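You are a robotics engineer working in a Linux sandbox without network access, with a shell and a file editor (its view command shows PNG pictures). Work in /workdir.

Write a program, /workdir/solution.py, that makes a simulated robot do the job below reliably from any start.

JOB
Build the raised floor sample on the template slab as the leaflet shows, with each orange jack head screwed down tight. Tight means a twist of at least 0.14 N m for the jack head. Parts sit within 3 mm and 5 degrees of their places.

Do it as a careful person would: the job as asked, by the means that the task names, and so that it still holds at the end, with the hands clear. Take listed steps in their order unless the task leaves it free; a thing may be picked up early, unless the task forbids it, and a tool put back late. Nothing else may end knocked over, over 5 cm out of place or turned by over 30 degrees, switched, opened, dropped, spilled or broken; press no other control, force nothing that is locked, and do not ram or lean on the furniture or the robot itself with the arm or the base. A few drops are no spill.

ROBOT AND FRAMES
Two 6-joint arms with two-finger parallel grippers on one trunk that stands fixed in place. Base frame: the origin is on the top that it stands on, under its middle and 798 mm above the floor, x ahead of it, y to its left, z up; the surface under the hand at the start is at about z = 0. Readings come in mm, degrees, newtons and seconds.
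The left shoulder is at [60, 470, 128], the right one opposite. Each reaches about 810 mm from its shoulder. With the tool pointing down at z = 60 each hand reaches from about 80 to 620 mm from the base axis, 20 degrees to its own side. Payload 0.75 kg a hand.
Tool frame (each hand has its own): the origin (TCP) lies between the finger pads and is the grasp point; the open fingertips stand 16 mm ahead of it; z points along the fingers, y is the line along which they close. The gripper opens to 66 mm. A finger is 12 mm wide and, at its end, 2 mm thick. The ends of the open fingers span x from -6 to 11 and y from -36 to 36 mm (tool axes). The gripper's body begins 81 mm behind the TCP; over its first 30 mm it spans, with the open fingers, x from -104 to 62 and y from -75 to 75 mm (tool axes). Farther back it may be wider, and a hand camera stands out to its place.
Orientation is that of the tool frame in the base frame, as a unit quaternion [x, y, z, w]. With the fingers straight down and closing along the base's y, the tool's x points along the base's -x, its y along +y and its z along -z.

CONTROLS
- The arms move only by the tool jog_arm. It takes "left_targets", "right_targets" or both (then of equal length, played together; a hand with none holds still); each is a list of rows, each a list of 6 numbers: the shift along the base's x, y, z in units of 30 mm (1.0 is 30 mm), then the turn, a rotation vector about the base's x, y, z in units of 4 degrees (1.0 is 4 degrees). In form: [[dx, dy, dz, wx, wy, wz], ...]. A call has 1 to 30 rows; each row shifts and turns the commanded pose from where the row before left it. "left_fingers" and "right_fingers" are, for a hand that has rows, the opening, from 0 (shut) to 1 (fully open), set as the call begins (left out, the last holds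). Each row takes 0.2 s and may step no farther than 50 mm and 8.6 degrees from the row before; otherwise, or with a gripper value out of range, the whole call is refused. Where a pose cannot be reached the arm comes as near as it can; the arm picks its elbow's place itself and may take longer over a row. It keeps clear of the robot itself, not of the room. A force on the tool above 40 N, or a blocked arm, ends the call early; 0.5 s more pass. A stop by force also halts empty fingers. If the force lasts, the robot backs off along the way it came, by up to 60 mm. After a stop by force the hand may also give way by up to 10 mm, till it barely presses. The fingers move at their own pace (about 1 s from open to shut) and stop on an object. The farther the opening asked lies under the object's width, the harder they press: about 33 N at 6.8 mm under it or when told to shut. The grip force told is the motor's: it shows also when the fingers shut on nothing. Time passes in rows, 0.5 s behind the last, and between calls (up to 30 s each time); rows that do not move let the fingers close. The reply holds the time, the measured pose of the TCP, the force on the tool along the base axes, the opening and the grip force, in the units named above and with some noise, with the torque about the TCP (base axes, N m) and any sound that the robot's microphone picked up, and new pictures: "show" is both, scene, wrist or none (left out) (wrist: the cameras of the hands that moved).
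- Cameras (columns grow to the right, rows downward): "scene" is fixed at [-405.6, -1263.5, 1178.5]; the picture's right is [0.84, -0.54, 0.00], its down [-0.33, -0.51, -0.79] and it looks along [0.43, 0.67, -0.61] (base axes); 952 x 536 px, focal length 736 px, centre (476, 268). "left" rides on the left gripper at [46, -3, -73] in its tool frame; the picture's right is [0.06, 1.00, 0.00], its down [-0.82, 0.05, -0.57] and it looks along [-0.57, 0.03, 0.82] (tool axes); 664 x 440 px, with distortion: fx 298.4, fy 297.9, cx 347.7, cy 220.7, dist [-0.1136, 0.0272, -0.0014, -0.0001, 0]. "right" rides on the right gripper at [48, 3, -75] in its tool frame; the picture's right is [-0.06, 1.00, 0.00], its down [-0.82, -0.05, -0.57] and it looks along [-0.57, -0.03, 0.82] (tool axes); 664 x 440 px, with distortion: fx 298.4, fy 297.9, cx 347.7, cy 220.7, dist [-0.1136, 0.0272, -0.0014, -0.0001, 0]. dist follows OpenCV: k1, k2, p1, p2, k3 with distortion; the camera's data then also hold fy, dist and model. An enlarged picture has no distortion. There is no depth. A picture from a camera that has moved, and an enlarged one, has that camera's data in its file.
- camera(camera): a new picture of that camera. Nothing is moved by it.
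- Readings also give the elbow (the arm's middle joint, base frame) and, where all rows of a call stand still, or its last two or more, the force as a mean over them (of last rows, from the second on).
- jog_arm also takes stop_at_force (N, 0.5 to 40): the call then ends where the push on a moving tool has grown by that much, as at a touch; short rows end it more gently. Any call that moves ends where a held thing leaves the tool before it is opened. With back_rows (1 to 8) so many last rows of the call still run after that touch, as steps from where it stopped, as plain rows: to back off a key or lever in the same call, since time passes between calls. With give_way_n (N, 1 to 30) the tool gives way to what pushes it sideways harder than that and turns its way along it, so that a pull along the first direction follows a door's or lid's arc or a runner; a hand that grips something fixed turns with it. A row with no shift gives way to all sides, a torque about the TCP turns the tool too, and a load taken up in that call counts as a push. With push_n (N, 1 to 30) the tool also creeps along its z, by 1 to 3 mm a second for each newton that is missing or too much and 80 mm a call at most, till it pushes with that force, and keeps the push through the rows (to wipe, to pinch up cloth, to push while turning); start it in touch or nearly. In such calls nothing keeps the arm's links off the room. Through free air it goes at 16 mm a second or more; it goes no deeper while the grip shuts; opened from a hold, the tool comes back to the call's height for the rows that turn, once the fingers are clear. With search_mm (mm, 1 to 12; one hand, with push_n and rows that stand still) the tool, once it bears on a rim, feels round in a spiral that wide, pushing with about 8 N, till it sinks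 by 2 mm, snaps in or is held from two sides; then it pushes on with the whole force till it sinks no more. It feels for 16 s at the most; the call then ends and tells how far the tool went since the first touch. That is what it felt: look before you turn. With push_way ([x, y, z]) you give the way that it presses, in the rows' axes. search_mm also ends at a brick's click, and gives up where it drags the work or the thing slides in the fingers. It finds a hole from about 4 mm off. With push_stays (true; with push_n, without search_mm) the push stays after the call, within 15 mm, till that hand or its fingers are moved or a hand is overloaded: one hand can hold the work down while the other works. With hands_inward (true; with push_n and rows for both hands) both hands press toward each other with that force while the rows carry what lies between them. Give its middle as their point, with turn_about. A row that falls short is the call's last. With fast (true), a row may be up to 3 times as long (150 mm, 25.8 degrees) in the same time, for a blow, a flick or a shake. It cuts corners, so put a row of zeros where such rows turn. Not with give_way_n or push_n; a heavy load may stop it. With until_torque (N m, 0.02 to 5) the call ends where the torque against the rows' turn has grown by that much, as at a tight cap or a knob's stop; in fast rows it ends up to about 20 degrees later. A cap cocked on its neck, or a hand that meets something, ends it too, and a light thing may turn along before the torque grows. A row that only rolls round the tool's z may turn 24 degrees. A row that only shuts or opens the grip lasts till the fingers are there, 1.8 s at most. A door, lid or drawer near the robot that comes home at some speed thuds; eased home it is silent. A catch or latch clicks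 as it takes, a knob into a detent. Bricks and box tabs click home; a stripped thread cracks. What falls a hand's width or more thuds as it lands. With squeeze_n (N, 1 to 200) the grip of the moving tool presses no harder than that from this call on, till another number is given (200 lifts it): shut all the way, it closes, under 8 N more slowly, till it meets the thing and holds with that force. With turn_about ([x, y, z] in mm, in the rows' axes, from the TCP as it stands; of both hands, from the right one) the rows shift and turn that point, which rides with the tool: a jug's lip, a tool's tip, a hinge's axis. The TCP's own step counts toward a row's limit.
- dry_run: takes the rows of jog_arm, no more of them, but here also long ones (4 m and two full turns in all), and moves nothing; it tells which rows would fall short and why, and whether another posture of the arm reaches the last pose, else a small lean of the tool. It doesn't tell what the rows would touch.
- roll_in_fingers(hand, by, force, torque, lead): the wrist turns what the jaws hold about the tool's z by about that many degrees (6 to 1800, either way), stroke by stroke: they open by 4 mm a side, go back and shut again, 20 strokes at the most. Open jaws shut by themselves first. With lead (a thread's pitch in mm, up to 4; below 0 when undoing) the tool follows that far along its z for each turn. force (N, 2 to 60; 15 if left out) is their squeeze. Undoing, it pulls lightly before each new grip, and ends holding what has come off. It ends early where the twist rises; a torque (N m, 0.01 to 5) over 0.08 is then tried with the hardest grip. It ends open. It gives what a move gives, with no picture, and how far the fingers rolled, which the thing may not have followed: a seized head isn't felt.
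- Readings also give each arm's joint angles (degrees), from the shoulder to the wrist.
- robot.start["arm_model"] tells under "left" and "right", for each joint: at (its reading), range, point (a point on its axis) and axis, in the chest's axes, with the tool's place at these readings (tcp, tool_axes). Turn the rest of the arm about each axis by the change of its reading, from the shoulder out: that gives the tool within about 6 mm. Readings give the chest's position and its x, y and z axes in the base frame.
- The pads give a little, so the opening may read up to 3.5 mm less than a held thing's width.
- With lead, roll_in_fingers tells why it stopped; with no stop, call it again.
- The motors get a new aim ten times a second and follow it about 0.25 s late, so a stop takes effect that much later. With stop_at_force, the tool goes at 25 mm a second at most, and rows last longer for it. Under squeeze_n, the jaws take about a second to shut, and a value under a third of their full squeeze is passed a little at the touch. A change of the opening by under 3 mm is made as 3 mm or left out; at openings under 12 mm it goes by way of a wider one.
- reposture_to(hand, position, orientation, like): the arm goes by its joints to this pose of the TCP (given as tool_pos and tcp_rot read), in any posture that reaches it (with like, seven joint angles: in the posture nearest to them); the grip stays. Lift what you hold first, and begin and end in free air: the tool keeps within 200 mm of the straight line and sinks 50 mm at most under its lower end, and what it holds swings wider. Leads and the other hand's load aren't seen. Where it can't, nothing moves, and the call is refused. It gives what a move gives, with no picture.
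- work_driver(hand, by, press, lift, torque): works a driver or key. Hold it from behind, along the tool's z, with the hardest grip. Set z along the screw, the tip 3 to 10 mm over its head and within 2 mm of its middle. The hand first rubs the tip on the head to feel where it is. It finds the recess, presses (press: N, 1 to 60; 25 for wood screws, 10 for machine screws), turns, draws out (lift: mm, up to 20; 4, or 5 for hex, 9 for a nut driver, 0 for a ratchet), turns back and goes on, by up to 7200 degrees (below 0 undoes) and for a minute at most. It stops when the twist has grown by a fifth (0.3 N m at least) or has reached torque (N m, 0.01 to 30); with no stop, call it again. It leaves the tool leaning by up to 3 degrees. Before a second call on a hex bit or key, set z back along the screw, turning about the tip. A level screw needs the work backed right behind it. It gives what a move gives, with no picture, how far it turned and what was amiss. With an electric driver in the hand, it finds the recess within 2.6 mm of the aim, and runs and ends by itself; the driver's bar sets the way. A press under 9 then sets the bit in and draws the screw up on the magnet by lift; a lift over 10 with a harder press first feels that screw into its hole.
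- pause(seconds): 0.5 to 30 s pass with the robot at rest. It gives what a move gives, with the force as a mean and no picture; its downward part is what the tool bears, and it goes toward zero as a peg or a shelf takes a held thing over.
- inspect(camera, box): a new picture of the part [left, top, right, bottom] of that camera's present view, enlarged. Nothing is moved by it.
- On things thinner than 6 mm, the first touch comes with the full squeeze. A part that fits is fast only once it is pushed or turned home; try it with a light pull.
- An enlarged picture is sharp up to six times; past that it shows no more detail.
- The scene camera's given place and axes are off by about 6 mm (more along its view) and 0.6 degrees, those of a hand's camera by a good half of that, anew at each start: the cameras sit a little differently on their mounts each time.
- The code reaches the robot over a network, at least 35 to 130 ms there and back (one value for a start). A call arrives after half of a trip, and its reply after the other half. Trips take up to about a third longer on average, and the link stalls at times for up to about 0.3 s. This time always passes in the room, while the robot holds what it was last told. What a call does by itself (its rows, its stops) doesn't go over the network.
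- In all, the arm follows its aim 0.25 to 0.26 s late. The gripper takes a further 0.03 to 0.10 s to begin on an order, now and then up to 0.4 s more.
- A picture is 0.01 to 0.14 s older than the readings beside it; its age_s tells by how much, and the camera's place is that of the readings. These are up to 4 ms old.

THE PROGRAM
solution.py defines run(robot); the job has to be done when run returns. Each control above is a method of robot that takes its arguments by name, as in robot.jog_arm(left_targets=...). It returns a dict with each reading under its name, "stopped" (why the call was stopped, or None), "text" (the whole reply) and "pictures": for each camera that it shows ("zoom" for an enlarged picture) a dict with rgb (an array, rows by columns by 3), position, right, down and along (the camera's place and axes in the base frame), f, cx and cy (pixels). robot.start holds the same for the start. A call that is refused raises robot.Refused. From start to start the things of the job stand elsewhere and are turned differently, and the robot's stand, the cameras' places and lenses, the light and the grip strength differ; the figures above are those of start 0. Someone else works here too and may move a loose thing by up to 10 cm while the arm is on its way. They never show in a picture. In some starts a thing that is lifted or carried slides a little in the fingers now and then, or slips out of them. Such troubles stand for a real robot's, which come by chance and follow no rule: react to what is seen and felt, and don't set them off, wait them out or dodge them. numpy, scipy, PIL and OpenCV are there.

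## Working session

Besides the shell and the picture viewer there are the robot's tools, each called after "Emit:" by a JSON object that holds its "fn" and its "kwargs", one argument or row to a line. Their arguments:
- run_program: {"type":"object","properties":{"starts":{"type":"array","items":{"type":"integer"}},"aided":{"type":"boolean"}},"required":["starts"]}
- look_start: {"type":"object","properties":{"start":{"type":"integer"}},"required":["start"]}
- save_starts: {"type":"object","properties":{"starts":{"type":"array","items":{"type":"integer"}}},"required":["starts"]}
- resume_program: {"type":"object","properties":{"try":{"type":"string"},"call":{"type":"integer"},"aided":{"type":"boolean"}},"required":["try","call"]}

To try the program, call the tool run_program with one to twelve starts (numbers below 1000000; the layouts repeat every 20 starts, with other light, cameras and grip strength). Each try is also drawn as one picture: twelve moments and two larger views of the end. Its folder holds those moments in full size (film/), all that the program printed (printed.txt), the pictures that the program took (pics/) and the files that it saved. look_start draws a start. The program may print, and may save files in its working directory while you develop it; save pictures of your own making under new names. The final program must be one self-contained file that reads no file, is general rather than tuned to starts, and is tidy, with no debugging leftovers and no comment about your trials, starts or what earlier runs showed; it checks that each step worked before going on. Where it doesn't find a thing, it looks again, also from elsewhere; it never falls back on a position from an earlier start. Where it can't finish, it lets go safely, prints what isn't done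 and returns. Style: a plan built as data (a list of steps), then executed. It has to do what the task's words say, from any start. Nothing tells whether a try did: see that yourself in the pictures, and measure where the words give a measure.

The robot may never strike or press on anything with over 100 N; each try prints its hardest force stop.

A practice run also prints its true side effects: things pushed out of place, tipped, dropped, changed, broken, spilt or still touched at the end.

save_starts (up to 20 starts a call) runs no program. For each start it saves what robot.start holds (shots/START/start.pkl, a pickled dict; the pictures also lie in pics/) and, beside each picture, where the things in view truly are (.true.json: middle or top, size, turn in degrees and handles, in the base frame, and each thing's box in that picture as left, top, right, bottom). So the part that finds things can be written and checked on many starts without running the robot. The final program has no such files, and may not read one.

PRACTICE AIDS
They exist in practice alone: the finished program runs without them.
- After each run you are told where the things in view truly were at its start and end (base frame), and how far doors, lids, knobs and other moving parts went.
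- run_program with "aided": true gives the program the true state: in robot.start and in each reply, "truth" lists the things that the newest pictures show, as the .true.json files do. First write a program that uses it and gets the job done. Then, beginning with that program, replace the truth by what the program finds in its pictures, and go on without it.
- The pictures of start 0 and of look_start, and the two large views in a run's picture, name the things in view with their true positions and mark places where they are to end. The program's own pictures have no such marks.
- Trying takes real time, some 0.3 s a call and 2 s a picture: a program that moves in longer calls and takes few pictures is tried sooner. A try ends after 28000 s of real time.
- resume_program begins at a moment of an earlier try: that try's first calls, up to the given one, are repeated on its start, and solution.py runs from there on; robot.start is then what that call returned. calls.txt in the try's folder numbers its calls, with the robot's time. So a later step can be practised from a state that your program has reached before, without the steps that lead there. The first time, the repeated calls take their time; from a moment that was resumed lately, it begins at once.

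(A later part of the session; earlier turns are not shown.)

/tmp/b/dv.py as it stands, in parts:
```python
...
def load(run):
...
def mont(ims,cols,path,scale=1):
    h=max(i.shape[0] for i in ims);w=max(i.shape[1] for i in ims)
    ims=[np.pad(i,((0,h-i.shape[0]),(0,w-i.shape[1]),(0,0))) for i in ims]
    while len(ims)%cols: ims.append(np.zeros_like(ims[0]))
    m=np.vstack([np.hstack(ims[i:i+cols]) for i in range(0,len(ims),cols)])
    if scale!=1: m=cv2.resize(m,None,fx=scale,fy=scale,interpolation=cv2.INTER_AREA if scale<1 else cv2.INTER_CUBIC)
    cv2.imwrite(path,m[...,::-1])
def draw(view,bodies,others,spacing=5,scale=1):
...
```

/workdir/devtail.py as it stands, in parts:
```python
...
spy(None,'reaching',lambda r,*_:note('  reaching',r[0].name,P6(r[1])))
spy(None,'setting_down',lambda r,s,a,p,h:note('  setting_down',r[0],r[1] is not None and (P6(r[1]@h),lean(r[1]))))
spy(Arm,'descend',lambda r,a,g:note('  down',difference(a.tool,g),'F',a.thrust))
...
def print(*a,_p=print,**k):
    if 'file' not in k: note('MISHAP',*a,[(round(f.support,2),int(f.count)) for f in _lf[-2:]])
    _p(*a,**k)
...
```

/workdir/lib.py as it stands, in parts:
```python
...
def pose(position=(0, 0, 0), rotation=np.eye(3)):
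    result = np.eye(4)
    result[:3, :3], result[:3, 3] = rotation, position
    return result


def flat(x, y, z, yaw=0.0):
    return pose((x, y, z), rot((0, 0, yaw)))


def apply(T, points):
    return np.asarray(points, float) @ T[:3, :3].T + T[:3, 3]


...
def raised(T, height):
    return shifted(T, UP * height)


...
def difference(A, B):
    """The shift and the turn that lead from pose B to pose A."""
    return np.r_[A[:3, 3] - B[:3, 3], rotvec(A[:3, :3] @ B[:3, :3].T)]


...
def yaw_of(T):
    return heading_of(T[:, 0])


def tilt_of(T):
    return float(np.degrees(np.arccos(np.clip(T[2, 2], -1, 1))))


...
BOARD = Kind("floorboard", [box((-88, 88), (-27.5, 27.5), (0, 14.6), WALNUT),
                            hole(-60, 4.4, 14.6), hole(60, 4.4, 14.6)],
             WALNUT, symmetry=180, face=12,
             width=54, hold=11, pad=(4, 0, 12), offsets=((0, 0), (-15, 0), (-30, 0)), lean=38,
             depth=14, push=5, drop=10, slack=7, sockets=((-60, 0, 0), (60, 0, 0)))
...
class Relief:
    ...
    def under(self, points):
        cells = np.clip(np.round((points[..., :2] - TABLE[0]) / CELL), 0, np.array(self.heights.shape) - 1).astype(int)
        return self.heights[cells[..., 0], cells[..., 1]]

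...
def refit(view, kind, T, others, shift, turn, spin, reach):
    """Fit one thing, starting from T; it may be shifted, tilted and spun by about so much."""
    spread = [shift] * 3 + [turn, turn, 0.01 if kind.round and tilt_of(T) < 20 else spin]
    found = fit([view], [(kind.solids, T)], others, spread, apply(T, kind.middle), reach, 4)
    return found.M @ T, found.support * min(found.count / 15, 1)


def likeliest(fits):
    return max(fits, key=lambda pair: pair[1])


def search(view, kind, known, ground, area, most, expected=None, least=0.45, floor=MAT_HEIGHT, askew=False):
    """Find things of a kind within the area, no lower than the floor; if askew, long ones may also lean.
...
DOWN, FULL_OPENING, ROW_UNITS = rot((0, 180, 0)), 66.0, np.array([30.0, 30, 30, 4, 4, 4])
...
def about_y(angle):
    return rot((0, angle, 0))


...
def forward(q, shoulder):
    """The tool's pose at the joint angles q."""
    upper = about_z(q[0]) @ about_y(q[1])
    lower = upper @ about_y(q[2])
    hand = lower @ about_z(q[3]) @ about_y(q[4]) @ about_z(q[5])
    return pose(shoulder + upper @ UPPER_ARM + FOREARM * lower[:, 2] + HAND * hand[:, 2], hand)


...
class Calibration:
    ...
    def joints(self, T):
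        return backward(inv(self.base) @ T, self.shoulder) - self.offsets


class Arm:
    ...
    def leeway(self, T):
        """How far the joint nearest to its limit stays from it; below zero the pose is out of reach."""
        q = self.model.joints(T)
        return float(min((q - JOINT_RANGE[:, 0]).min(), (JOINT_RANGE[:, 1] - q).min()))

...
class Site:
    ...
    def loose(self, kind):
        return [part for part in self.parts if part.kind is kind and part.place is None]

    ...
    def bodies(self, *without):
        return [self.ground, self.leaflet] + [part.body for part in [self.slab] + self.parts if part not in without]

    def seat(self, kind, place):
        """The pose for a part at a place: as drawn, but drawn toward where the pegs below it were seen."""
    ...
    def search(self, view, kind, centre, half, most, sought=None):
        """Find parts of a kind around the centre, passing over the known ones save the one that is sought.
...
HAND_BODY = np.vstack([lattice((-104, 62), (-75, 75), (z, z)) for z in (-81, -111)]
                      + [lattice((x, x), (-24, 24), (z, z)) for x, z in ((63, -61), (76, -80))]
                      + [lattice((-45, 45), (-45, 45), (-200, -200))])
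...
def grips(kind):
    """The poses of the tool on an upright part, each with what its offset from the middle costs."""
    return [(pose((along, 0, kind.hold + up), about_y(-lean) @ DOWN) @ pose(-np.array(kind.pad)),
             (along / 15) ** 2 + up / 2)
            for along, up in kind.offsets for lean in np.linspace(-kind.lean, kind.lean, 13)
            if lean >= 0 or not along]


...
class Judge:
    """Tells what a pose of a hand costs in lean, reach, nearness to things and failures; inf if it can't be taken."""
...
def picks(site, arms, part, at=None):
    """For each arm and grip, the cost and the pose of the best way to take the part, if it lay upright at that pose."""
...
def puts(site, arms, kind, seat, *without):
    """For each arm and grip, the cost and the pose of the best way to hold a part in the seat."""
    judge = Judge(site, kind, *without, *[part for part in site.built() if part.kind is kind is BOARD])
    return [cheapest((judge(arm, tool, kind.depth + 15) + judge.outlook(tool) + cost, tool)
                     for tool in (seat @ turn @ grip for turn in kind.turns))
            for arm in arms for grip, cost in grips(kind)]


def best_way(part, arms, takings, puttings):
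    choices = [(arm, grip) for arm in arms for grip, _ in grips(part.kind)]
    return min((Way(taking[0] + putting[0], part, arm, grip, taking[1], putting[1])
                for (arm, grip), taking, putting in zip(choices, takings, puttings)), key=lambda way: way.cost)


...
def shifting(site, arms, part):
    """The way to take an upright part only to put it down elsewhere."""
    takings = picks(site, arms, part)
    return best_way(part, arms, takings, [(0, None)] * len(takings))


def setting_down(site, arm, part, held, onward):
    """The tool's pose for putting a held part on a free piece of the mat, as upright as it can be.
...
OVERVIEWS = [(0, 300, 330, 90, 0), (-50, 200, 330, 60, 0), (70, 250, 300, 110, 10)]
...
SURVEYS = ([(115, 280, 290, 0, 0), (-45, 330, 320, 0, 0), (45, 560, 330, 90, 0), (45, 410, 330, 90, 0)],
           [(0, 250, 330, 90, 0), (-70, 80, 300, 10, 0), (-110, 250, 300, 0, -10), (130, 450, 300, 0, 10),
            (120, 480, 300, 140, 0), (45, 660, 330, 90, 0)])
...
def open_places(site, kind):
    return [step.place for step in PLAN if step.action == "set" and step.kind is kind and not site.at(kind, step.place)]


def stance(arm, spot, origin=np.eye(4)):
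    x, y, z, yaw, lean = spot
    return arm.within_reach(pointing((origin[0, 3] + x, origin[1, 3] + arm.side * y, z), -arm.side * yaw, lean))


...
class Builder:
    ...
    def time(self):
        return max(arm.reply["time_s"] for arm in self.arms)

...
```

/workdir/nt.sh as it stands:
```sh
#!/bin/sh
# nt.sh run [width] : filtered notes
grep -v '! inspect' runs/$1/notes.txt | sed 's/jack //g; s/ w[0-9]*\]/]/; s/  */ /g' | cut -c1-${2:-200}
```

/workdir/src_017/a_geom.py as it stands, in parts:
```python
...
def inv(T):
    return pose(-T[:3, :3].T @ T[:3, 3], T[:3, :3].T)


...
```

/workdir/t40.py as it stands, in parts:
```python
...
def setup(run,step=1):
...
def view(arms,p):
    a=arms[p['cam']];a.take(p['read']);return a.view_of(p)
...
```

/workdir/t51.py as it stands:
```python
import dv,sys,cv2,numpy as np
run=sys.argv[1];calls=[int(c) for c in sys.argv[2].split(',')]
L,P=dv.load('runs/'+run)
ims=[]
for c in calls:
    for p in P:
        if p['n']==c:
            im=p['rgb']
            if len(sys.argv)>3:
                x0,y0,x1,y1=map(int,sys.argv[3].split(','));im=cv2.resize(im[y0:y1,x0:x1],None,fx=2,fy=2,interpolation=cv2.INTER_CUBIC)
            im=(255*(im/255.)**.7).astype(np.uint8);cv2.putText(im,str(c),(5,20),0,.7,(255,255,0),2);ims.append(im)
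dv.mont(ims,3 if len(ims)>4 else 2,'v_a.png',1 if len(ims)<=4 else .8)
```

```bash
cd /workdir && sed -i "s/lambda r,s,a,p,h:note('  setting_down'/lambda r,s,a,p,h,o:note('  setting_down'/" devtail.py && cat > t63.py <<'E'
from t40 import *
L,P,S,arms,site=setup('runs/018_start97',16);A=list(arms.values())
part=site.loose(BOARD)[0];part.T=flat(538,-13,9,90)
print(open_places(site,BOARD))
w=shifting(site,A,part);print(w.cost,w.arm.name)
a=w.arm;a.reading=forward(a.model.joints(raised(w.pick,36)),a.shoulder);part.T=raised(part.T,36)
t=time.time();puttings=puts(site,A,BOARD,site.seat(BOARD,open_places(site,BOARD)[0]),part);n=[0]
def onward(T): n[0]+=1;return best_way(part,A,picks(site,A,part,T),puttings).cost
c,tool=setting_down(site,a,part,inv(w.grip),onward);T=tool@inv(w.grip);print(c,T[:3,3],yaw_of(T),tilt_of(T),180-tilt_of(tool),onward(T),n,time.time()-t)
for sp in OVERVIEWS+SURVEYS[0]+SURVEYS[1]:
  for c in (20,-130):
    for a in A:
        T=stance(a,sp,flat(352,c,35));print(sp,c,a.name,T[:3,3],round(a.leeway(T),1)) if a.leeway(T)<3 else 0
E
python3 t63.py; sed -n 1,60p mock.py | cut -c1-200
```

```text
[(0, -28.5, 0)]
inf right
6.541851500840932 [ 445.93 -353.72   21.25] 45.46971108285665 7.999999999999981 30.00000000000003 1.005913113630146 [3] 0.7213113307952881
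(115, 280, 290, 0, 0) -130 left [432.41 177.2  290.  ] 2.7
(-70, 80, 300, 10, 0) 20 right [280.1  -63.52 300.  ] 2.0
(-70, 80, 300, 10, 0) -130 left [241.17  45.65 300.  ] 2.8
(45, 660, 330, 90, 0) -130 right [ 373.79 -767.97  330.  ] 0.5
"""crude stand-in robot: ideal kinematics, ray-cast pictures; for catching logic and reach errors"""
import sys,json,pickle,os,importlib.util
sp=importlib.util.spec_from_file_location('sol',os.environ.get('SOL','/workdir/solution.py'));S=importlib.util.module_from_spec(sp);sys.modules['sol']=S;sp.loader.exec_module(S)
from sol import *
K={'jack foot':FOOT,'jack head':HEAD,'pine batten':BATTEN,'drilled floorboard':BOARD}
class Mock:
    class Refused(Exception): pass
    def __init__(s,n):
        st=pickle.load(open('/workdir/shots/%d/start.pkl'%n,'rb'));s.start=st;s.t=0
        t=json.load(open('/workdir/shots/%d/pics/000_scene.true.json'%n));t=t if isinstance(t,list) else t['things']
        c=[e for e in t if e['name']=='template slab'][0]['centre'];s.S=flat(c[0],c[1],35);s.parts=[]
        for e in t:
            if e['name'] in K:
                k=K[e['name']];T=k.resting((0,57,0) if e['tilt']>30 else (0,0,0),e['yaw']+(90 if k is BOARD else 0))
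                s.parts.append([k,shifted(T,np.r_[e['centre'][:2],9 if abs(e['centre'][1]-c[1])<445 and e['tilt']<30 else 0])])
        s.aim={h:pose(st[h+'_tool_pos'],Rotation.from_quat(st[h+'_tcp_rot']).as_matrix()) for h in('left','right')};s.at=dict(s.aim)
        s.mount={h:inv(s.aim[h])@View(st['pictures'][h]).T for h in s.aim};s.aim={h:pose(T[:3,3],DOWN) for h,T in s.aim.items()};s.w={h:66. for h in s.aim};s.held={h:None for h in s.aim};s.F={h:0 for 
    def reply(s,**k):
        r=dict(time_s=s.t,stopped=None,text='',pictures={});r.update(k)
        for h in s.aim: r.update({h+'_tool_pos':s.at[h][:3,3].tolist(),h+'_tcp_rot':Rotation.from_matrix(s.at[h][:3,:3]).as_quat().tolist(),h+'_grip_width':s.w[h],h+'_wrist_force':[0,0,s.F[h]],h+'_gri
        return r
    def floor(s,p):
        k,T=p;l=inv(s.S)@T
        if abs(l[0,3])<100 and abs(l[1,3])<130: return {FOOT:29,HEAD:62,BATTEN:83.6,BOARD:113.6}[k]
        return 9+p[1][2,3]-apply(T,k.corners)[:,2].min() if abs(l[1,3])<420 and tilt_of(T)<30 else -5
    def jog_arm(s,**k):
        h='left' if 'left_targets' in k else 'right';sh=np.array([60,470 if h=='left' else -470,128.]);s.t+=.6;out={}
        if h+'_fingers' in k:
            w=66*k[h+'_fingers']
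            if s.held[h] and w>s.w[h]+2 and s.screwing: s.held[h]=None;s.screwing=False;s.M[h]=0
            if s.held[h] and w>s.w[h]+2: s.held[h][0][1][2,3]=min(s.held[h][0][1][2,3],s.floor(s.held[h][0])) if s.floor(s.held[h][0])>0 else s.held[h][0][1][2,3];s.held[h]=None
            if not s.held[h]:
                s.w[h]=w
                for p in s.parts:
                    d=apply(inv(s.at[h]),apply(p[1],(0,0,p[0].hold)))
                    if w==0 and abs(d[1])<6 and norm(d-p[0].pad)<(36 if p[0].radius>60 else 6) and -5<(s.at[h]@[*p[0].pad,1])[2]-apply(p[1],(0,0,p[0].hold))[2]<5+14*(p[0] is BATTEN): s.held[h]=(p,inv(
        for row in k[h+'_targets']:
            d=np.array(row)*(30,30,30,4,4,4);assert norm(d[:3])<=50 and norm(d[3:])<=8.6,d
            s.aim[h]=s.at[h]=nudged(s.aim[h],d);s.t+=.2;s.F[h]=0
            q=backward(s.aim[h],sh)
            if q[2]<30 or (q>JOINT_RANGE[:,1]+5).any() or (q<JOINT_RANGE[:,0]-5).any(): out={'out of reach':q.round().tolist()}
            if s.screwing:
                p,T=s.held[h];a=-d[5];room=(p[1][2,3]-49.6)*90;p[1]=nudged(p[1],np.r_[0,0,-min(a,room)/90,0,0,-min(a,room)]);s.at[h]=p[1]@inv(T)
                s.M[h]=s.M[h]+max(a-room,0)*.1
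                if s.M[h]>k.get('until_torque',9): s.aim[h]=s.at[h];s.M[h]=0;return s.reply(stopped='the torque grew by the amount asked')
            elif s.held[h]:
                p,T=s.held[h];p[1]=s.at[h]@T;up=s.floor(p)-p[1][2,3]
                if 0<up<20: s.at[h]=raised(s.aim[h],up);s.F[h]=up;p[1]=s.at[h]@T
                cl=Relief([(q[0].solids,q[1]) for q in s.parts if q is not p]+[(SLAB.solids,s.S),(LEAFLET,s.S)]).clearance(apply(p[1],p[0].corners))
                if cl<5 and norm(d[:2])>8: S.note('MOCK low carry',cl)
        return s.reply(**out)
    def inspect(s,camera,box):
        L=s.start['pictures'][camera];z=664/(box[2]-box[0]);T=s.at[camera]@s.mount[camera]
        p=dict(f=L['f']*z*.88,cx=(L['cx']-box[0])*z,cy=(L['cy']-box[1])*z,position=T[:3,3],right=T[:3,0],down=T[:3,1],along=T[:3,2],rgb=np.zeros((440,664,3),np.uint8));v=View(p)
        px=np.mgrid[0:664,0:440].transpose(2,1,0).reshape(-1,2)
        d,m,n,o=cast([(GROUND,s.S),(LEAFLET[::4],s.S),(SLAB.solids,s.S),(finger_wedges(s.w[camera],80),s.at[camera])]+[(k.solids,T) for k,T in s.parts],v.eye,v.rays(px))
        p['rgb']=np.clip(COLOURS[m]*(.7+.35*n@unit(np.array([.3,.5,.8])))[:,None]+np.random.randn(len(m),3),0,255).reshape(440,664,3).astype(np.uint8)
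        cv2.imwrite('p%03d.png'%(len(S.LOG)+1),p['rgb'][...,::-1])
        return dict(pictures={'zoom':p})
if __name__=='__main__':
```

```bash
cd /workdir && cat > t63.py <<'E'
from t40 import *
L,P,S,arms,site=setup('runs/018_start97',16);A=list(arms.values())
part=site.loose(BOARD)[0];part.T=flat(538,-13,9,90);j=Judge(site,BOARD,part)
print(site.ground[1][:3,3])
for a in A:
  for along in (-15,-30,-45,-60):
    row=[]
    for lean in (0,6,13,19,25,32,38):
        g=pose((along,0,11),about_y(-lean)@DOWN)@pose(-np.array(BOARD.pad))
        T=max((part.T@t@g for t in BOARD.turns),key=a.leeway);pts=apply(T,HAND_BODY)
        row.append('%5.1f(%3.0f,%3.0f)'%(j(a,T,40),min(a.leeway(T),a.leeway(raised(T,40))),(pts[:,2]-j.relief.under(pts)).min()))
    print(a.name,along,*row)
E
python3 t63.py; python3 - <<'E'
import json
for n in range(20):
    t=json.load(open('/workdir/shots/%d/pics/000_scene.true.json'%n));t=t if isinstance(t,list) else t['things']
    c=[e for e in t if e['name']=='template slab'][0]['centre']
    print(n,c[:2],[(round(e['centre'][0]),round(e['centre'][1]),round(e['yaw'])) for e in t if 'board' in e['name'] or 'batten' in e['name']])
E
```

```text
[ 353.33 -125.19   35.  ]
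right -15   inf(-21, 44)   inf(-21, 37)   inf(-21, 29)   inf(-21, 20)   inf(-21, 11)   inf(  2, -1)   inf( 12,-11)
right -30   inf(-21, 44)   inf(-21, 37)   inf(-21, 29)   inf(-21, 20)   inf( -5, 11)   inf(  9, -1)   inf( 15,-11)
right -45   inf(-21, 44)   inf(-21, 37)   inf(-21, 29)   inf(-15, 20)   8.6(  4, 11)   inf( 14, -1)   inf( 17,-11)
right -60   inf(-21, 44)   inf(-21, 37)   inf(-21, 29)   inf( -1, 20)   6.7( 10, 11)   inf( 18, -1)   inf( 19,-11)
left -15   inf(-22, 44)   inf(-22, 37)   inf(-22, 29)   inf(-22, 20)   inf(-22, 11)   inf(-11,  6)   inf(  4,  6)
left -30   inf(-22, 44)   inf(-22, 37)   inf(-22, 29)   inf(-22, 20)   inf(-22, 22)  15.9(  0, 21)   inf( 11, 14)
left -45   inf(-22, 44)   inf(-22, 37)   inf(-22, 29)   inf(-22, 20)   inf( -8, 28)  13.7(  8, 28)   9.6( 15, 31)
left -60   inf(-22, 44)   inf(-22, 37)   inf(-22, 29)   inf(-22, 38)   6.9(  2, 34)   5.3( 13, 36)   6.7( 17, 32)
0 [345.0, -30.0] [(350, -225, 0), (530, -140, 0), (306, 175, 168), (530, 80, 0), (495, -30, -90)]
1 [345.0, -30.0] [(350, -225, 0), (530, -140, 0), (350, 165, 0), (530, 80, 0), (495, -30, -90)]
2 [345.0, -30.0] [(350, -225, 0), (530, -140, 0), (350, 165, 0), (527, 165, 7), (495, -30, -90)]
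3 [345.0, -30.0] [(303, -224, 171), (530, -140, 0), (350, 165, 0), (530, 80, 0), (495, -30, -90)]
4 [345.0, -30.0] [(350, -225, 0), (530, -140, 0), (350, 165, 0), (530, 80, 0), (495, -30, -90)]
5 [345.0, -30.0] [(302, -230, 7), (530, -140, 0), (350, 165, 0), (530, 80, 0), (495, -30, -90)]
6 [345.0, -30.0] [(286, -204, -179), (530, -140, 0), (350, 165, 0), (530, 80, 0), (495, -30, -90)]
7 [345.0, 20.0] [(350, -175, 0), (530, -90, 0), (350, 215, 0), (530, 130, 0), (495, 20, -90)]
8 [345.0, -30.0] [(350, -225, 0), (530, -140, 0), (307, 177, 179), (530, 80, 0), (495, -30, -90)]
9 [345.0, -30.0] [(350, -225, 0), (530, -140, 0), (350, 165, 0), (530, 80, 0), (495, -30, -90)]
10 [345.0, -30.0] [(350, -225, 0), (530, -140, 0), (350, 165, 0), (530, 80, 0), (495, -30, -90)]
11 [345.0, -30.0] [(350, -225, 0), (530, -140, 0), (350, 165, 0), (530, 80, 0), (495, -30, -90)]
12 [345.0, -80.0] [(350, -275, 0), (530, -190, 0), (350, 115, 0), (530, 30, 0), (495, -80, -90)]
13 [345.0, -130.0] [(350, -325, 0), (530, -240, 0), (350, 65, 0), (530, -20, 0), (495, -130, -90)]
14 [345.0, -30.0] [(350, -225, 0), (530, -140, 0), (350, 165, 0), (530, 80, 0), (495, -30, -90)]
15 [345.0, -30.0] [(350, -225, 0), (522, -123, -1), (350, 165, 0), (530, 80, 0), (495, -30, -90)]
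16 [345.0, -30.0] [(350, -225, 0), (530, -140, 0), (350, 165, 0), (530, 80, 0), (495, -30, -90)]
17 [345.0, -130.0] [(350, -325, 0), (531, -268, 169), (350, 65, 0), (530, -20, 0), (495, -130, -90)]
18 [345.0, -30.0] [(350, -225, 0), (530, -140, 0), (350, 165, 0), (530, 80, 0), (495, -30, -90)]
19 [345.0, -30.0] [(350, -225, 0), (530, -140, 0), (350, 165, 0), (530, 80, 0), (495, -30, -90)]
```

```bash
cd /workdir && for r in runs/018_*; do echo $r $(tail -1 $r/notes.txt) $(stat -c %y $r/notes.txt | cut -c12-19) $(grep -m1 'STEP 13' $r/notes.txt | cut -d']' -f1); done; nproc
```

```text
runs/018_start60 [741 t1184 w2358] END 20:12:10 [599 t1010 w2088
runs/018_start63 [827 t1222 w2339] END 20:11:51 [656 t1021 w2035
runs/018_start67 [731 t1115 w2263] END 20:10:37 [576 t939 w1967
runs/018_start71 [737 t1106 w2184] END 20:09:42 [588 t939 w1904
runs/018_start73 [820 t1259 w2377] END 20:13:25 [568 t942 w1900
runs/018_start75 [873 t1216 w2367] END 20:13:19 [579 t904 w1885
runs/018_start76 [818 t1278 w2372] END 20:12:52 [618 t1027 w2015
runs/018_start79 [795 t1168 w2269] END 20:11:40 [646 t1006 w2021
runs/018_start86 [733 t1118 w2208] END 20:10:04 [576 t936 w1870
runs/018_start92 [889 t1309 w2547] END 20:15:21 [743 t1136 w2320
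runs/018_start97 [1801 t2034 w3411] END 20:30:09 [583 t921 w1840
runs/018_start98 [793 t1171 w2295] END 20:12:05 [625 t984 w2018
2
```

```bash
cd /workdir && ./nt.sh 018_start75 200 | grep '^\[66[02] '; ./nt.sh 018_start76 200 | grep -B12 'has shifted' | cut -c1-150; n=$(grep 'has shifted' runs/018_start76/notes.txt | sed 's/^\[//; s/ .*//'); python3 t51.py 018_start75 660,662; cp v_a.png v_b.png; python3 t51.py 018_start76 $((n-2)),$n; python3 -c "
import cv2,numpy as np;cv2.imwrite('v_a.png',np.vstack([cv2.imread('v_b.png'),cv2.imread('v_a.png')]))"
```

```text
[660 t991] refit floorboard 0.7 [-0. 0.8 0.1 -0.3 0.5 -0. ]
[660 t991] held True [ 0.8 0.1 0.1 0.5 0.3 -0. ] w 54.3
[660 t991] took 54.3 33.1
[662 t995] refit floorboard 0.42 [ 0.7 1.8 1.8 0.5 -1.2 1.8]
[662 t995] refit floorboard 0.41 [-2.8 1.9 -0.4 0. 7.6 2. ]
[662 t995] refit floorboard 0.41 [ 0.5 1.9 1.9 -0.3 -1.2 2. ]
[662 t995] refit floorboard 0.41 [ 4.3 1.9 3.8 -0.9 -10.1 1.9]
[662 t995] refit floorboard 0.42 [-5.4 1.8 6.9 0.2 7.7 2.1]
[662 t995] refit floorboard 0.4 [-2.1 1.7 9.3 -0.7 -1.1 2. ]
[662 t995] refit floorboard 0.46 [-0. -0.2 5.6 -0.1 -4.5 -0. ]
[662 t995] held False [-0. 0. 0. 0. -0. 0.] w 54.3
[662 t995] MISHAP the floorboard has shifted in the fingers [(0.4, 48), (0.46, 53)]
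[662 t995] set_down
[662 t995] setting_down 3.63 (array([290.4, 186.5, 9. , 0. , -0.8]), 18.85519304753555)
[726 t1159] down [-0.2 0. -1.3 0. -0. -0.2] F 1.5
[729 t1162] refit floorboard 0.71 [-0. 0.9 -0. 0. 0.6 0.2]
[729 t1162] held True [ 0.9 0. -0. 0.6 -0. 0.2] w 54.2
[729 t1162] took 54.2 24.9
[731 t1166] refit floorboard 0.39 [0.9 0.9 0.6 1. 0.4 0.9]
[731 t1166] refit floorboard 0.39 [-2.1 1. -2. 2. 9.3 1.3]
[731 t1166] refit floorboard 0.39 [0.9 1.1 0.5 1.6 0.4 1. ]
[731 t1166] refit floorboard 0.46 [ 3.3 0.1 -1.5 1.4 -5. -0.1]
[731 t1166] refit floorboard 0.39 [-4.6 0.9 5.5 1.7 9.4 1.4]
[731 t1166] refit floorboard 0.46 [-2.7 0. 4. 1.3 4. 0.3]
[731 t1166] refit floorboard 0.46 [ 0.7 -0.1 6. 1.4 -5. -0.1]
[731 t1166] held False [ 0. -0. 0. -0. 0. 0.] w 54.2
[731 t1166] MISHAP the floorboard has shifted in the fingers [(0.46, 56), (0.46, 56)]
```

View /workdir/v_a.png

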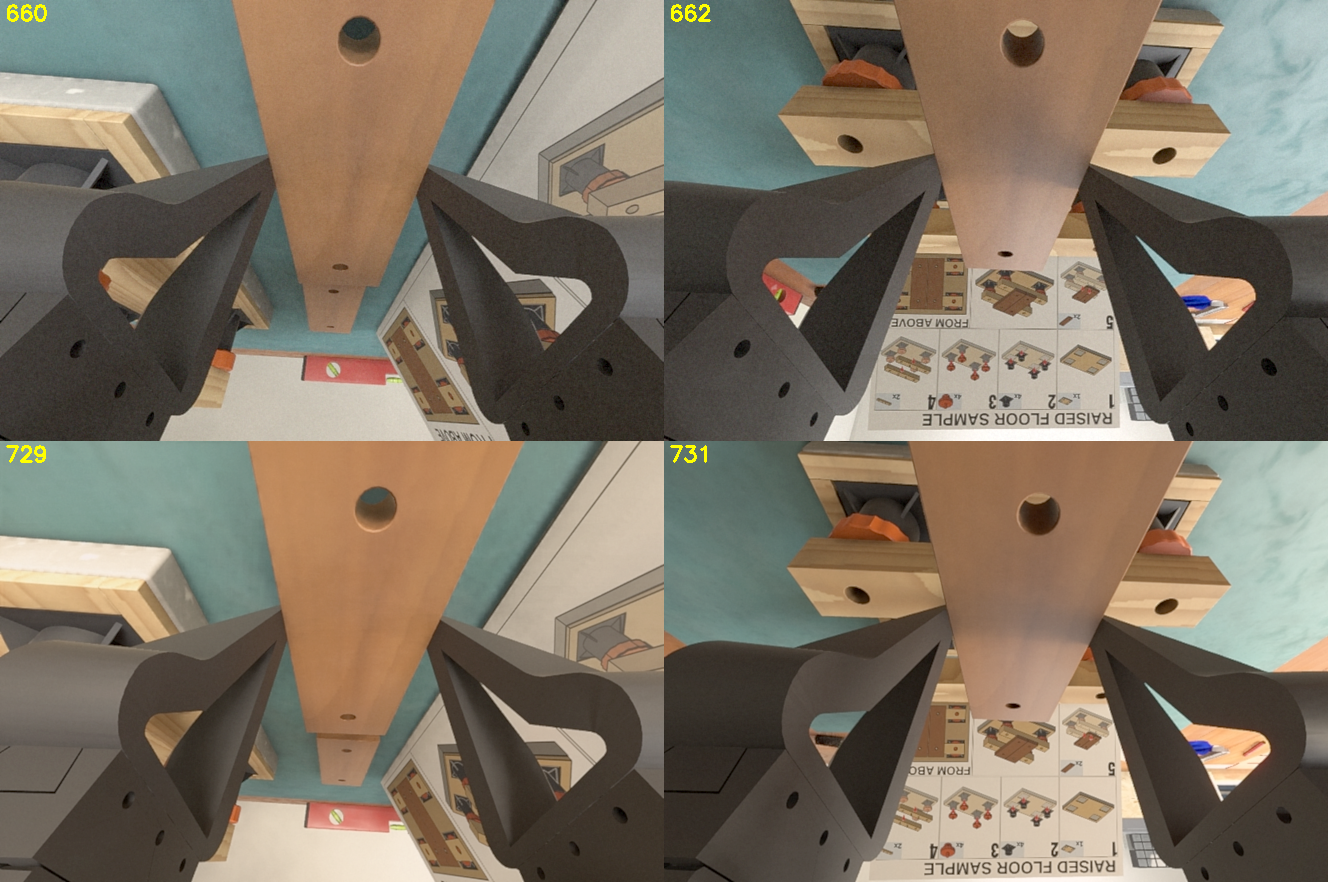

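```bash
cd /workdir && cat > t64.py <<'E'
import re,glob,sys,collections,numpy as np
D=collections.defaultdict(list)
for r in sorted(sum((glob.glob('runs/%s_*'%a) for a in sys.argv[1:]),[])):
    L=open(r+'/notes.txt').read().split('\n');acc=[]
    for i,l in enumerate(L):
        m=re.search(r'refit (.*?) ([\d.]+) \[',l)
        if m: acc.append((m[1],float(m[2])));continue
        if (' held T' in l or ' held F' in l or 'measured ' in l) and acc:
            D[('meas' if 'measured' in l else 'took' if 'took' in L[i+1] else 'held',acc[0][0])].append(max(a[1] for a in acc))
        if 'locate' not in l: acc=[]
for k,v in sorted(D.items()): print(k,len(v),'med',np.median(v),sorted(v)[:12])
E
python3 t64.py 017 018
```

```text
('held', 'batten') 47 med 0.62 [0.45, 0.49, 0.51, 0.52, 0.52, 0.53, 0.54, 0.55, 0.55, 0.55, 0.55, 0.56]
('held', 'floorboard') 74 med 0.62 [0.45, 0.46, 0.46, 0.47, 0.49, 0.5, 0.5, 0.52, 0.52, 0.53, 0.54, 0.54]
('held', 'jack foot') 110 med 0.64 [0.5, 0.54, 0.54, 0.54, 0.54, 0.54, 0.55, 0.56, 0.56, 0.56, 0.57, 0.57]
('held', 'jack head') 102 med 0.71 [0.63, 0.63, 0.64, 0.64, 0.64, 0.65, 0.65, 0.65, 0.65, 0.66, 0.66, 0.66]
('meas', 'batten') 46 med 0.75 [0.59, 0.61, 0.62, 0.66, 0.7, 0.71, 0.72, 0.73, 0.73, 0.73, 0.73, 0.73]
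('meas', 'floorboard') 69 med 0.64 [0.0, 0.0, 0.04, 0.05, 0.5, 0.54, 0.54, 0.55, 0.56, 0.56, 0.56, 0.57]
('meas', 'jack foot') 92 med 0.72 [0.59, 0.59, 0.6, 0.61, 0.61, 0.61, 0.61, 0.61, 0.62, 0.62, 0.62, 0.62]
('meas', 'jack head') 286 med 0.77 [0.72, 0.72, 0.72, 0.73, 0.73, 0.73, 0.73, 0.74, 0.74, 0.74, 0.74, 0.74]
('took', 'batten') 50 med 0.84 [0.79, 0.79, 0.8, 0.8, 0.8, 0.8, 0.81, 0.81, 0.82, 0.82, 0.83, 0.83]
('took', 'floorboard') 90 med 0.75 [0.56, 0.61, 0.67, 0.67, 0.68, 0.68, 0.68, 0.68, 0.68, 0.68, 0.68, 0.68]
```

```bash
cd /workdir && cat > t65.py <<'E'
from t40 import *
ims=[]
for run,n0,n1,g in (('018_start75',660,662,(-15,19)),('018_start76',729,731,None)):
    L,P,S,arms,site=setup('runs/'+run,15)
    p0,p1=[[p for p in P if p['n']==n][0] for n in (n0,n1)];a=arms[p0['cam']];v=view(arms,p0)
    others=[b for b in site.bodies(*site.loose(BOARD))]
    T,s=likeliest(refit(v,BOARD,a.tool@inv(G),others,2,3,3,5) for G,_ in grips(BOARD)[6:27]);H=inv(a.tool)@T;print(run,s,inv(H)[:3,3])
    v=view(arms,p1);tool=a.tool
    res=[refit(v,BOARD,tool@H,others,2,3,3,5)]+[refit(v,BOARD,tool@pose((0,0,sl),about_y(sw))@H,others,4,6,3,10) for sl in (0,8) for sw in (-9,0,9)]
    for T,s in res: print('  %.2f'%s,difference(inv(tool)@T,H))
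    ims+=[dv.draw(v,[(BOARD.solids,res[0][0])],others,4),dv.draw(v,[(BOARD.solids,likeliest(res[1:])[0])],others,4)]
dv.mont(ims,2,'v_a.png')
E
python3 t65.py
```

```text
018_start75 0.6417677111258833 [-14.09  -0.08  23.15]
  0.42 [-1.18  1.82 -1.49 -1.05 -1.16 -1.55]
  0.41 [-1.18  1.79 -1.65 -0.29 -1.26 -1.83]
  0.41 [-1.06  2.   -1.58 -0.53 -1.09 -1.94]
  0.41 [-1.12  2.06 -1.62  0.28 -1.14 -2.36]
  0.42 [-1.24  1.93 -1.61 -0.91 -1.27 -1.72]
  0.41 [-1.11  1.98 -1.51  0.06 -1.12 -2.2 ]
  0.46 [ 2.38 -0.03  3.32  0.11  4.48 -0.13]
018_start76 0.6467289176695575 [-14.47  -0.13  20.59]
  0.39 [-0.99  0.87 -0.12 -1.26  0.49 -0.47]
  0.38 [-1.16  0.96 -0.28 -2.37  0.23 -0.07]
  0.40 [-1.13  1.08 -0.2  -1.83  0.34 -0.42]
  0.46 [ 1.19  0.12  3.19 -1.48  3.94  0.37]
  0.39 [-1.18  1.1  -0.17 -2.11  0.32 -0.3 ]
  0.46 [ 1.13  0.11  3.27 -1.32  3.9   0.27]
  0.45 [ 1.13  0.12  3.3  -1.38  3.91  0.3 ]
```

View /workdir/v_a.png

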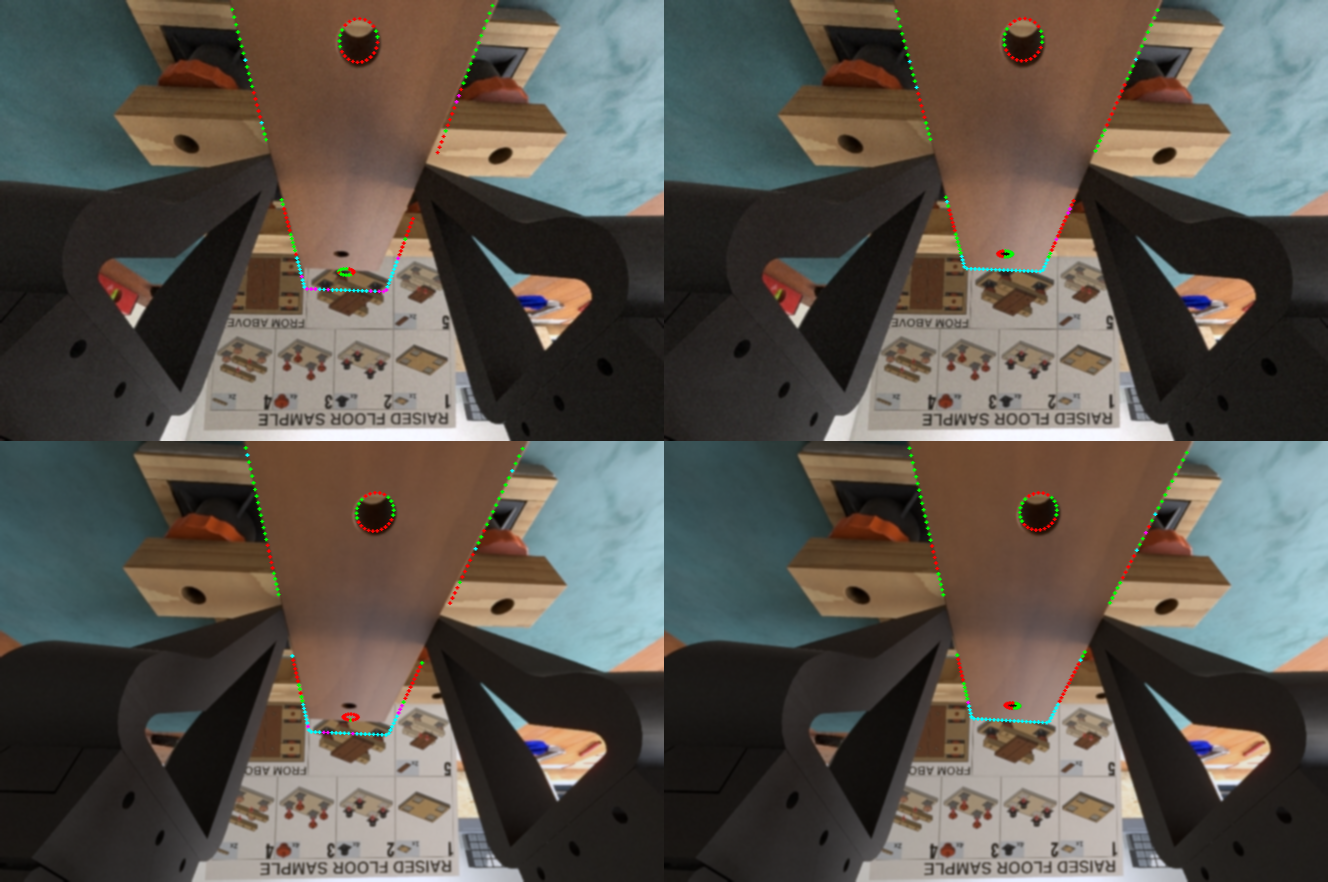

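```bash
cd /workdir && cat > t66.py <<'E'
import re,glob,sys,collections,numpy as np
np.set_printoptions(precision=1,suppress=True,linewidth=200)
for r in sorted(sum((glob.glob('runs/%s_*'%a) for a in sys.argv[1:]),[])):
    L=open(r+'/notes.txt').read().split('\n');acc=[]
    for i,l in enumerate(L):
        m=re.search(r'refit (.*?) ([\d.]+) \[(.*)\]',l)
        if m: acc.append((m[1],float(m[2]),np.array(m[3].split(),float)));continue
        if (' held T' in l or ' held F' in l) and len(acc)==7:
            j=1+int(np.argmax([a[1] for a in acc[1:]]))
            if acc[j][1]>acc[0][1]+.015: print(r[5:],acc[0][0][-5:],acc[0][1],acc[0][2],'best',j,acc[j][1],acc[j][2],'->',re.sub(' +',' ',l.split('held')[1][:45]))
        acc=[]
E
python3 t66.py 017 018
```

```text
017_start64 board 0.59 [ 0.1 -0.3 -0.5 -0.3 -0.3 -0. ] best 3 0.61 [ 3.4 -0.3 -1.1 -0.2 -9.3  0.2] ->  True [ 0.1 -0.3 -0.5 -0.3 -0.3 -0.1] w 54.2
017_start66  foot 0.55 [-0.  -0.   0.8 -0.4 -0.4 -0.4] best 4 0.57 [ 0.3  3.9  8.5  8.6 -0.7  0.1] ->  True [ 0. -0. 0.8 0.4 -0.4 -0.4] w 39.1
017_start70  foot 0.34 [ -0.2  -1.7 -10.6  -1.7   0.2  -0.1] best 1 0.8 [ -0.8  -4.9 -13.5  -9.7   1.6   0.6] ->  True [ -0.7 0.6 -13.5 1.4 0.7 0.4] w
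017_start70  head 0.58 [-1.5  2.8  3.2  1.7  0.7  0. ] best 3 0.69 [-1.1  1.8  5.2 -1.7 -0.7 -0. ] ->  True [-6.3 -0.1 5.5 -0.2 7.1 0. ] w 49.0
017_start77 atten 0.57 [ 0.3  0.5 -0.  -0.  -0.4  0.1] best 4 0.59 [ 0.7 -3.6  4.5 -9.1 -1.3  0.1] ->  True [ 0.5 -0.3 -0. -0.4 0.1 0.1] w 35.5
018_start60  head 0.31 [-0.1 -2.4 -1.1 -3.6  1.2  0. ] best 3 0.74 [  0.9  -1.6 -16.4  -7.4  -3.6  -0. ] ->  True [ -5.8 -0.3 -16.2 0.5 17.2 -0.2] w
018_start60 board 0.45 [ 0.   0.2 -0.1  0.6  0.2 -0. ] best 5 0.47 [-0.7  0.1  7.9  0.6  0.2 -0.1] ->  True [ 0. 0.2 -0.1 0.6 0.2 -0. ] w 54.1
018_start63 board 0.57 [ 1.  -0.1 -0.4  0.1 -0.2  0. ] best 3 0.59 [ 4.2 -0.1  1.7  0.3 -9.2  0. ] ->  True [ 1. -0.1 -0.4 0.1 -0.2 0. ] w 54.1
018_start71 board 0.6 [-0.5 -0.2 -0.3 -0.1 -0.4  0. ] best 4 0.62 [-3.  -0.2  7.4 -0.9  9.  -0.5] ->  True [-0.5 -0.2 -0.3 -0.1 -0.4 0. ] w 54.4
018_start73 board 0.46 [  0.6  -0.4  -1.    0.1 -10.   -0.3] best 1 0.58 [-0.9 -0.1  0.7 -1.3 -3.5  0.1] ->  True [ 2.7 -0.2 0.5 -1.2 -12.5 0.2] w
018_start73 board 0.51 [  0.8  -0.1  -0.2   0.2 -11.8   0.6] best 1 0.59 [-1.5 -0.1  0.8 -1.  -3.8  0.5] ->  True [ 2. -0.1 0.2 -0.8 -12.8 0.4] w
018_start75  foot 0.25 [ 3.7 -3.  -2.7 -1.3 -7.9  0.2] best 2 0.77 [ -0.1  -0.6 -23.3  -1.5  -0.1  -0.2] ->  True [ -0.4 -0.2 -23.3 -0. 1.5 -0.1] w
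018_start75  head 0.31 [-1.1  1.5 -0.9  0.6 -0.2  0. ] best 1 0.75 [ -2.8   4.2 -13.8  10.1   6.5   0. ] ->  True [ -0.9 -0.5 -13.5 -0.8 3. -0. ] w
018_start75 atten 0.43 [ 1.9  0.2 -0.4 -2.4 -0.   2. ] best 2 0.73 [ 0.2  1.3 -8.3  4.5 -0.5  0.2] ->  True [-1.4 0.2 -8.3 0.5 4.5 0.2] w 35.4
018_start75 board 0.42 [ 0.7  1.8  1.8  0.5 -1.2  1.8] best 6 0.46 [-0.  -0.2  5.6 -0.1 -4.5 -0. ] ->  False [-0. 0. 0. 0. -0. 0.] w 54.3
018_start76 board 0.39 [0.9 0.9 0.6 1.  0.4 0.9] best 3 0.46 [ 3.3  0.1 -1.5  1.4 -5.  -0.1] ->  False [ 0. -0. 0. -0. 0. 0.] w 54.2
018_start86 atten 0.4 [ 0.4 -1.1 -1.3  0.6  1.1  1. ] best 6 0.68 [-0.  -1.4  3.9 -4.6 -0.6  0. ] ->  True [-0. 0.1 -6. 0.6 4.4 0.1] w 35.4
018_start86 board 0.48 [-0.5  0.2 -2.4  0.5  3.3  0.3] best 2 0.5 [-0.5  0.2 -2.5  0.6  3.3  0.3] ->  True [-0.6 0.1 -2.4 0.5 3.4 0.2] w 54.3
018_start92  foot 0.53 [-0.  -1.1  0.5 -0.8 -0.4 -0.1] best 1 0.55 [-0.   2.8  0.1  8.2 -0.4 -0.3] ->  True [ 1.1 -0. 0.5 0.5 -0.8 -0.1] w 39.0
018_start92  foot 0.6 [ 0.   0.3  0.2  0.3 -0.   0.2] best 1 0.62 [ 0.1  3.3 -0.4  8.9 -0.1  0.4] ->  True [-0.3 0. 0.2 0. 0.3 0.2] w 39.0
```

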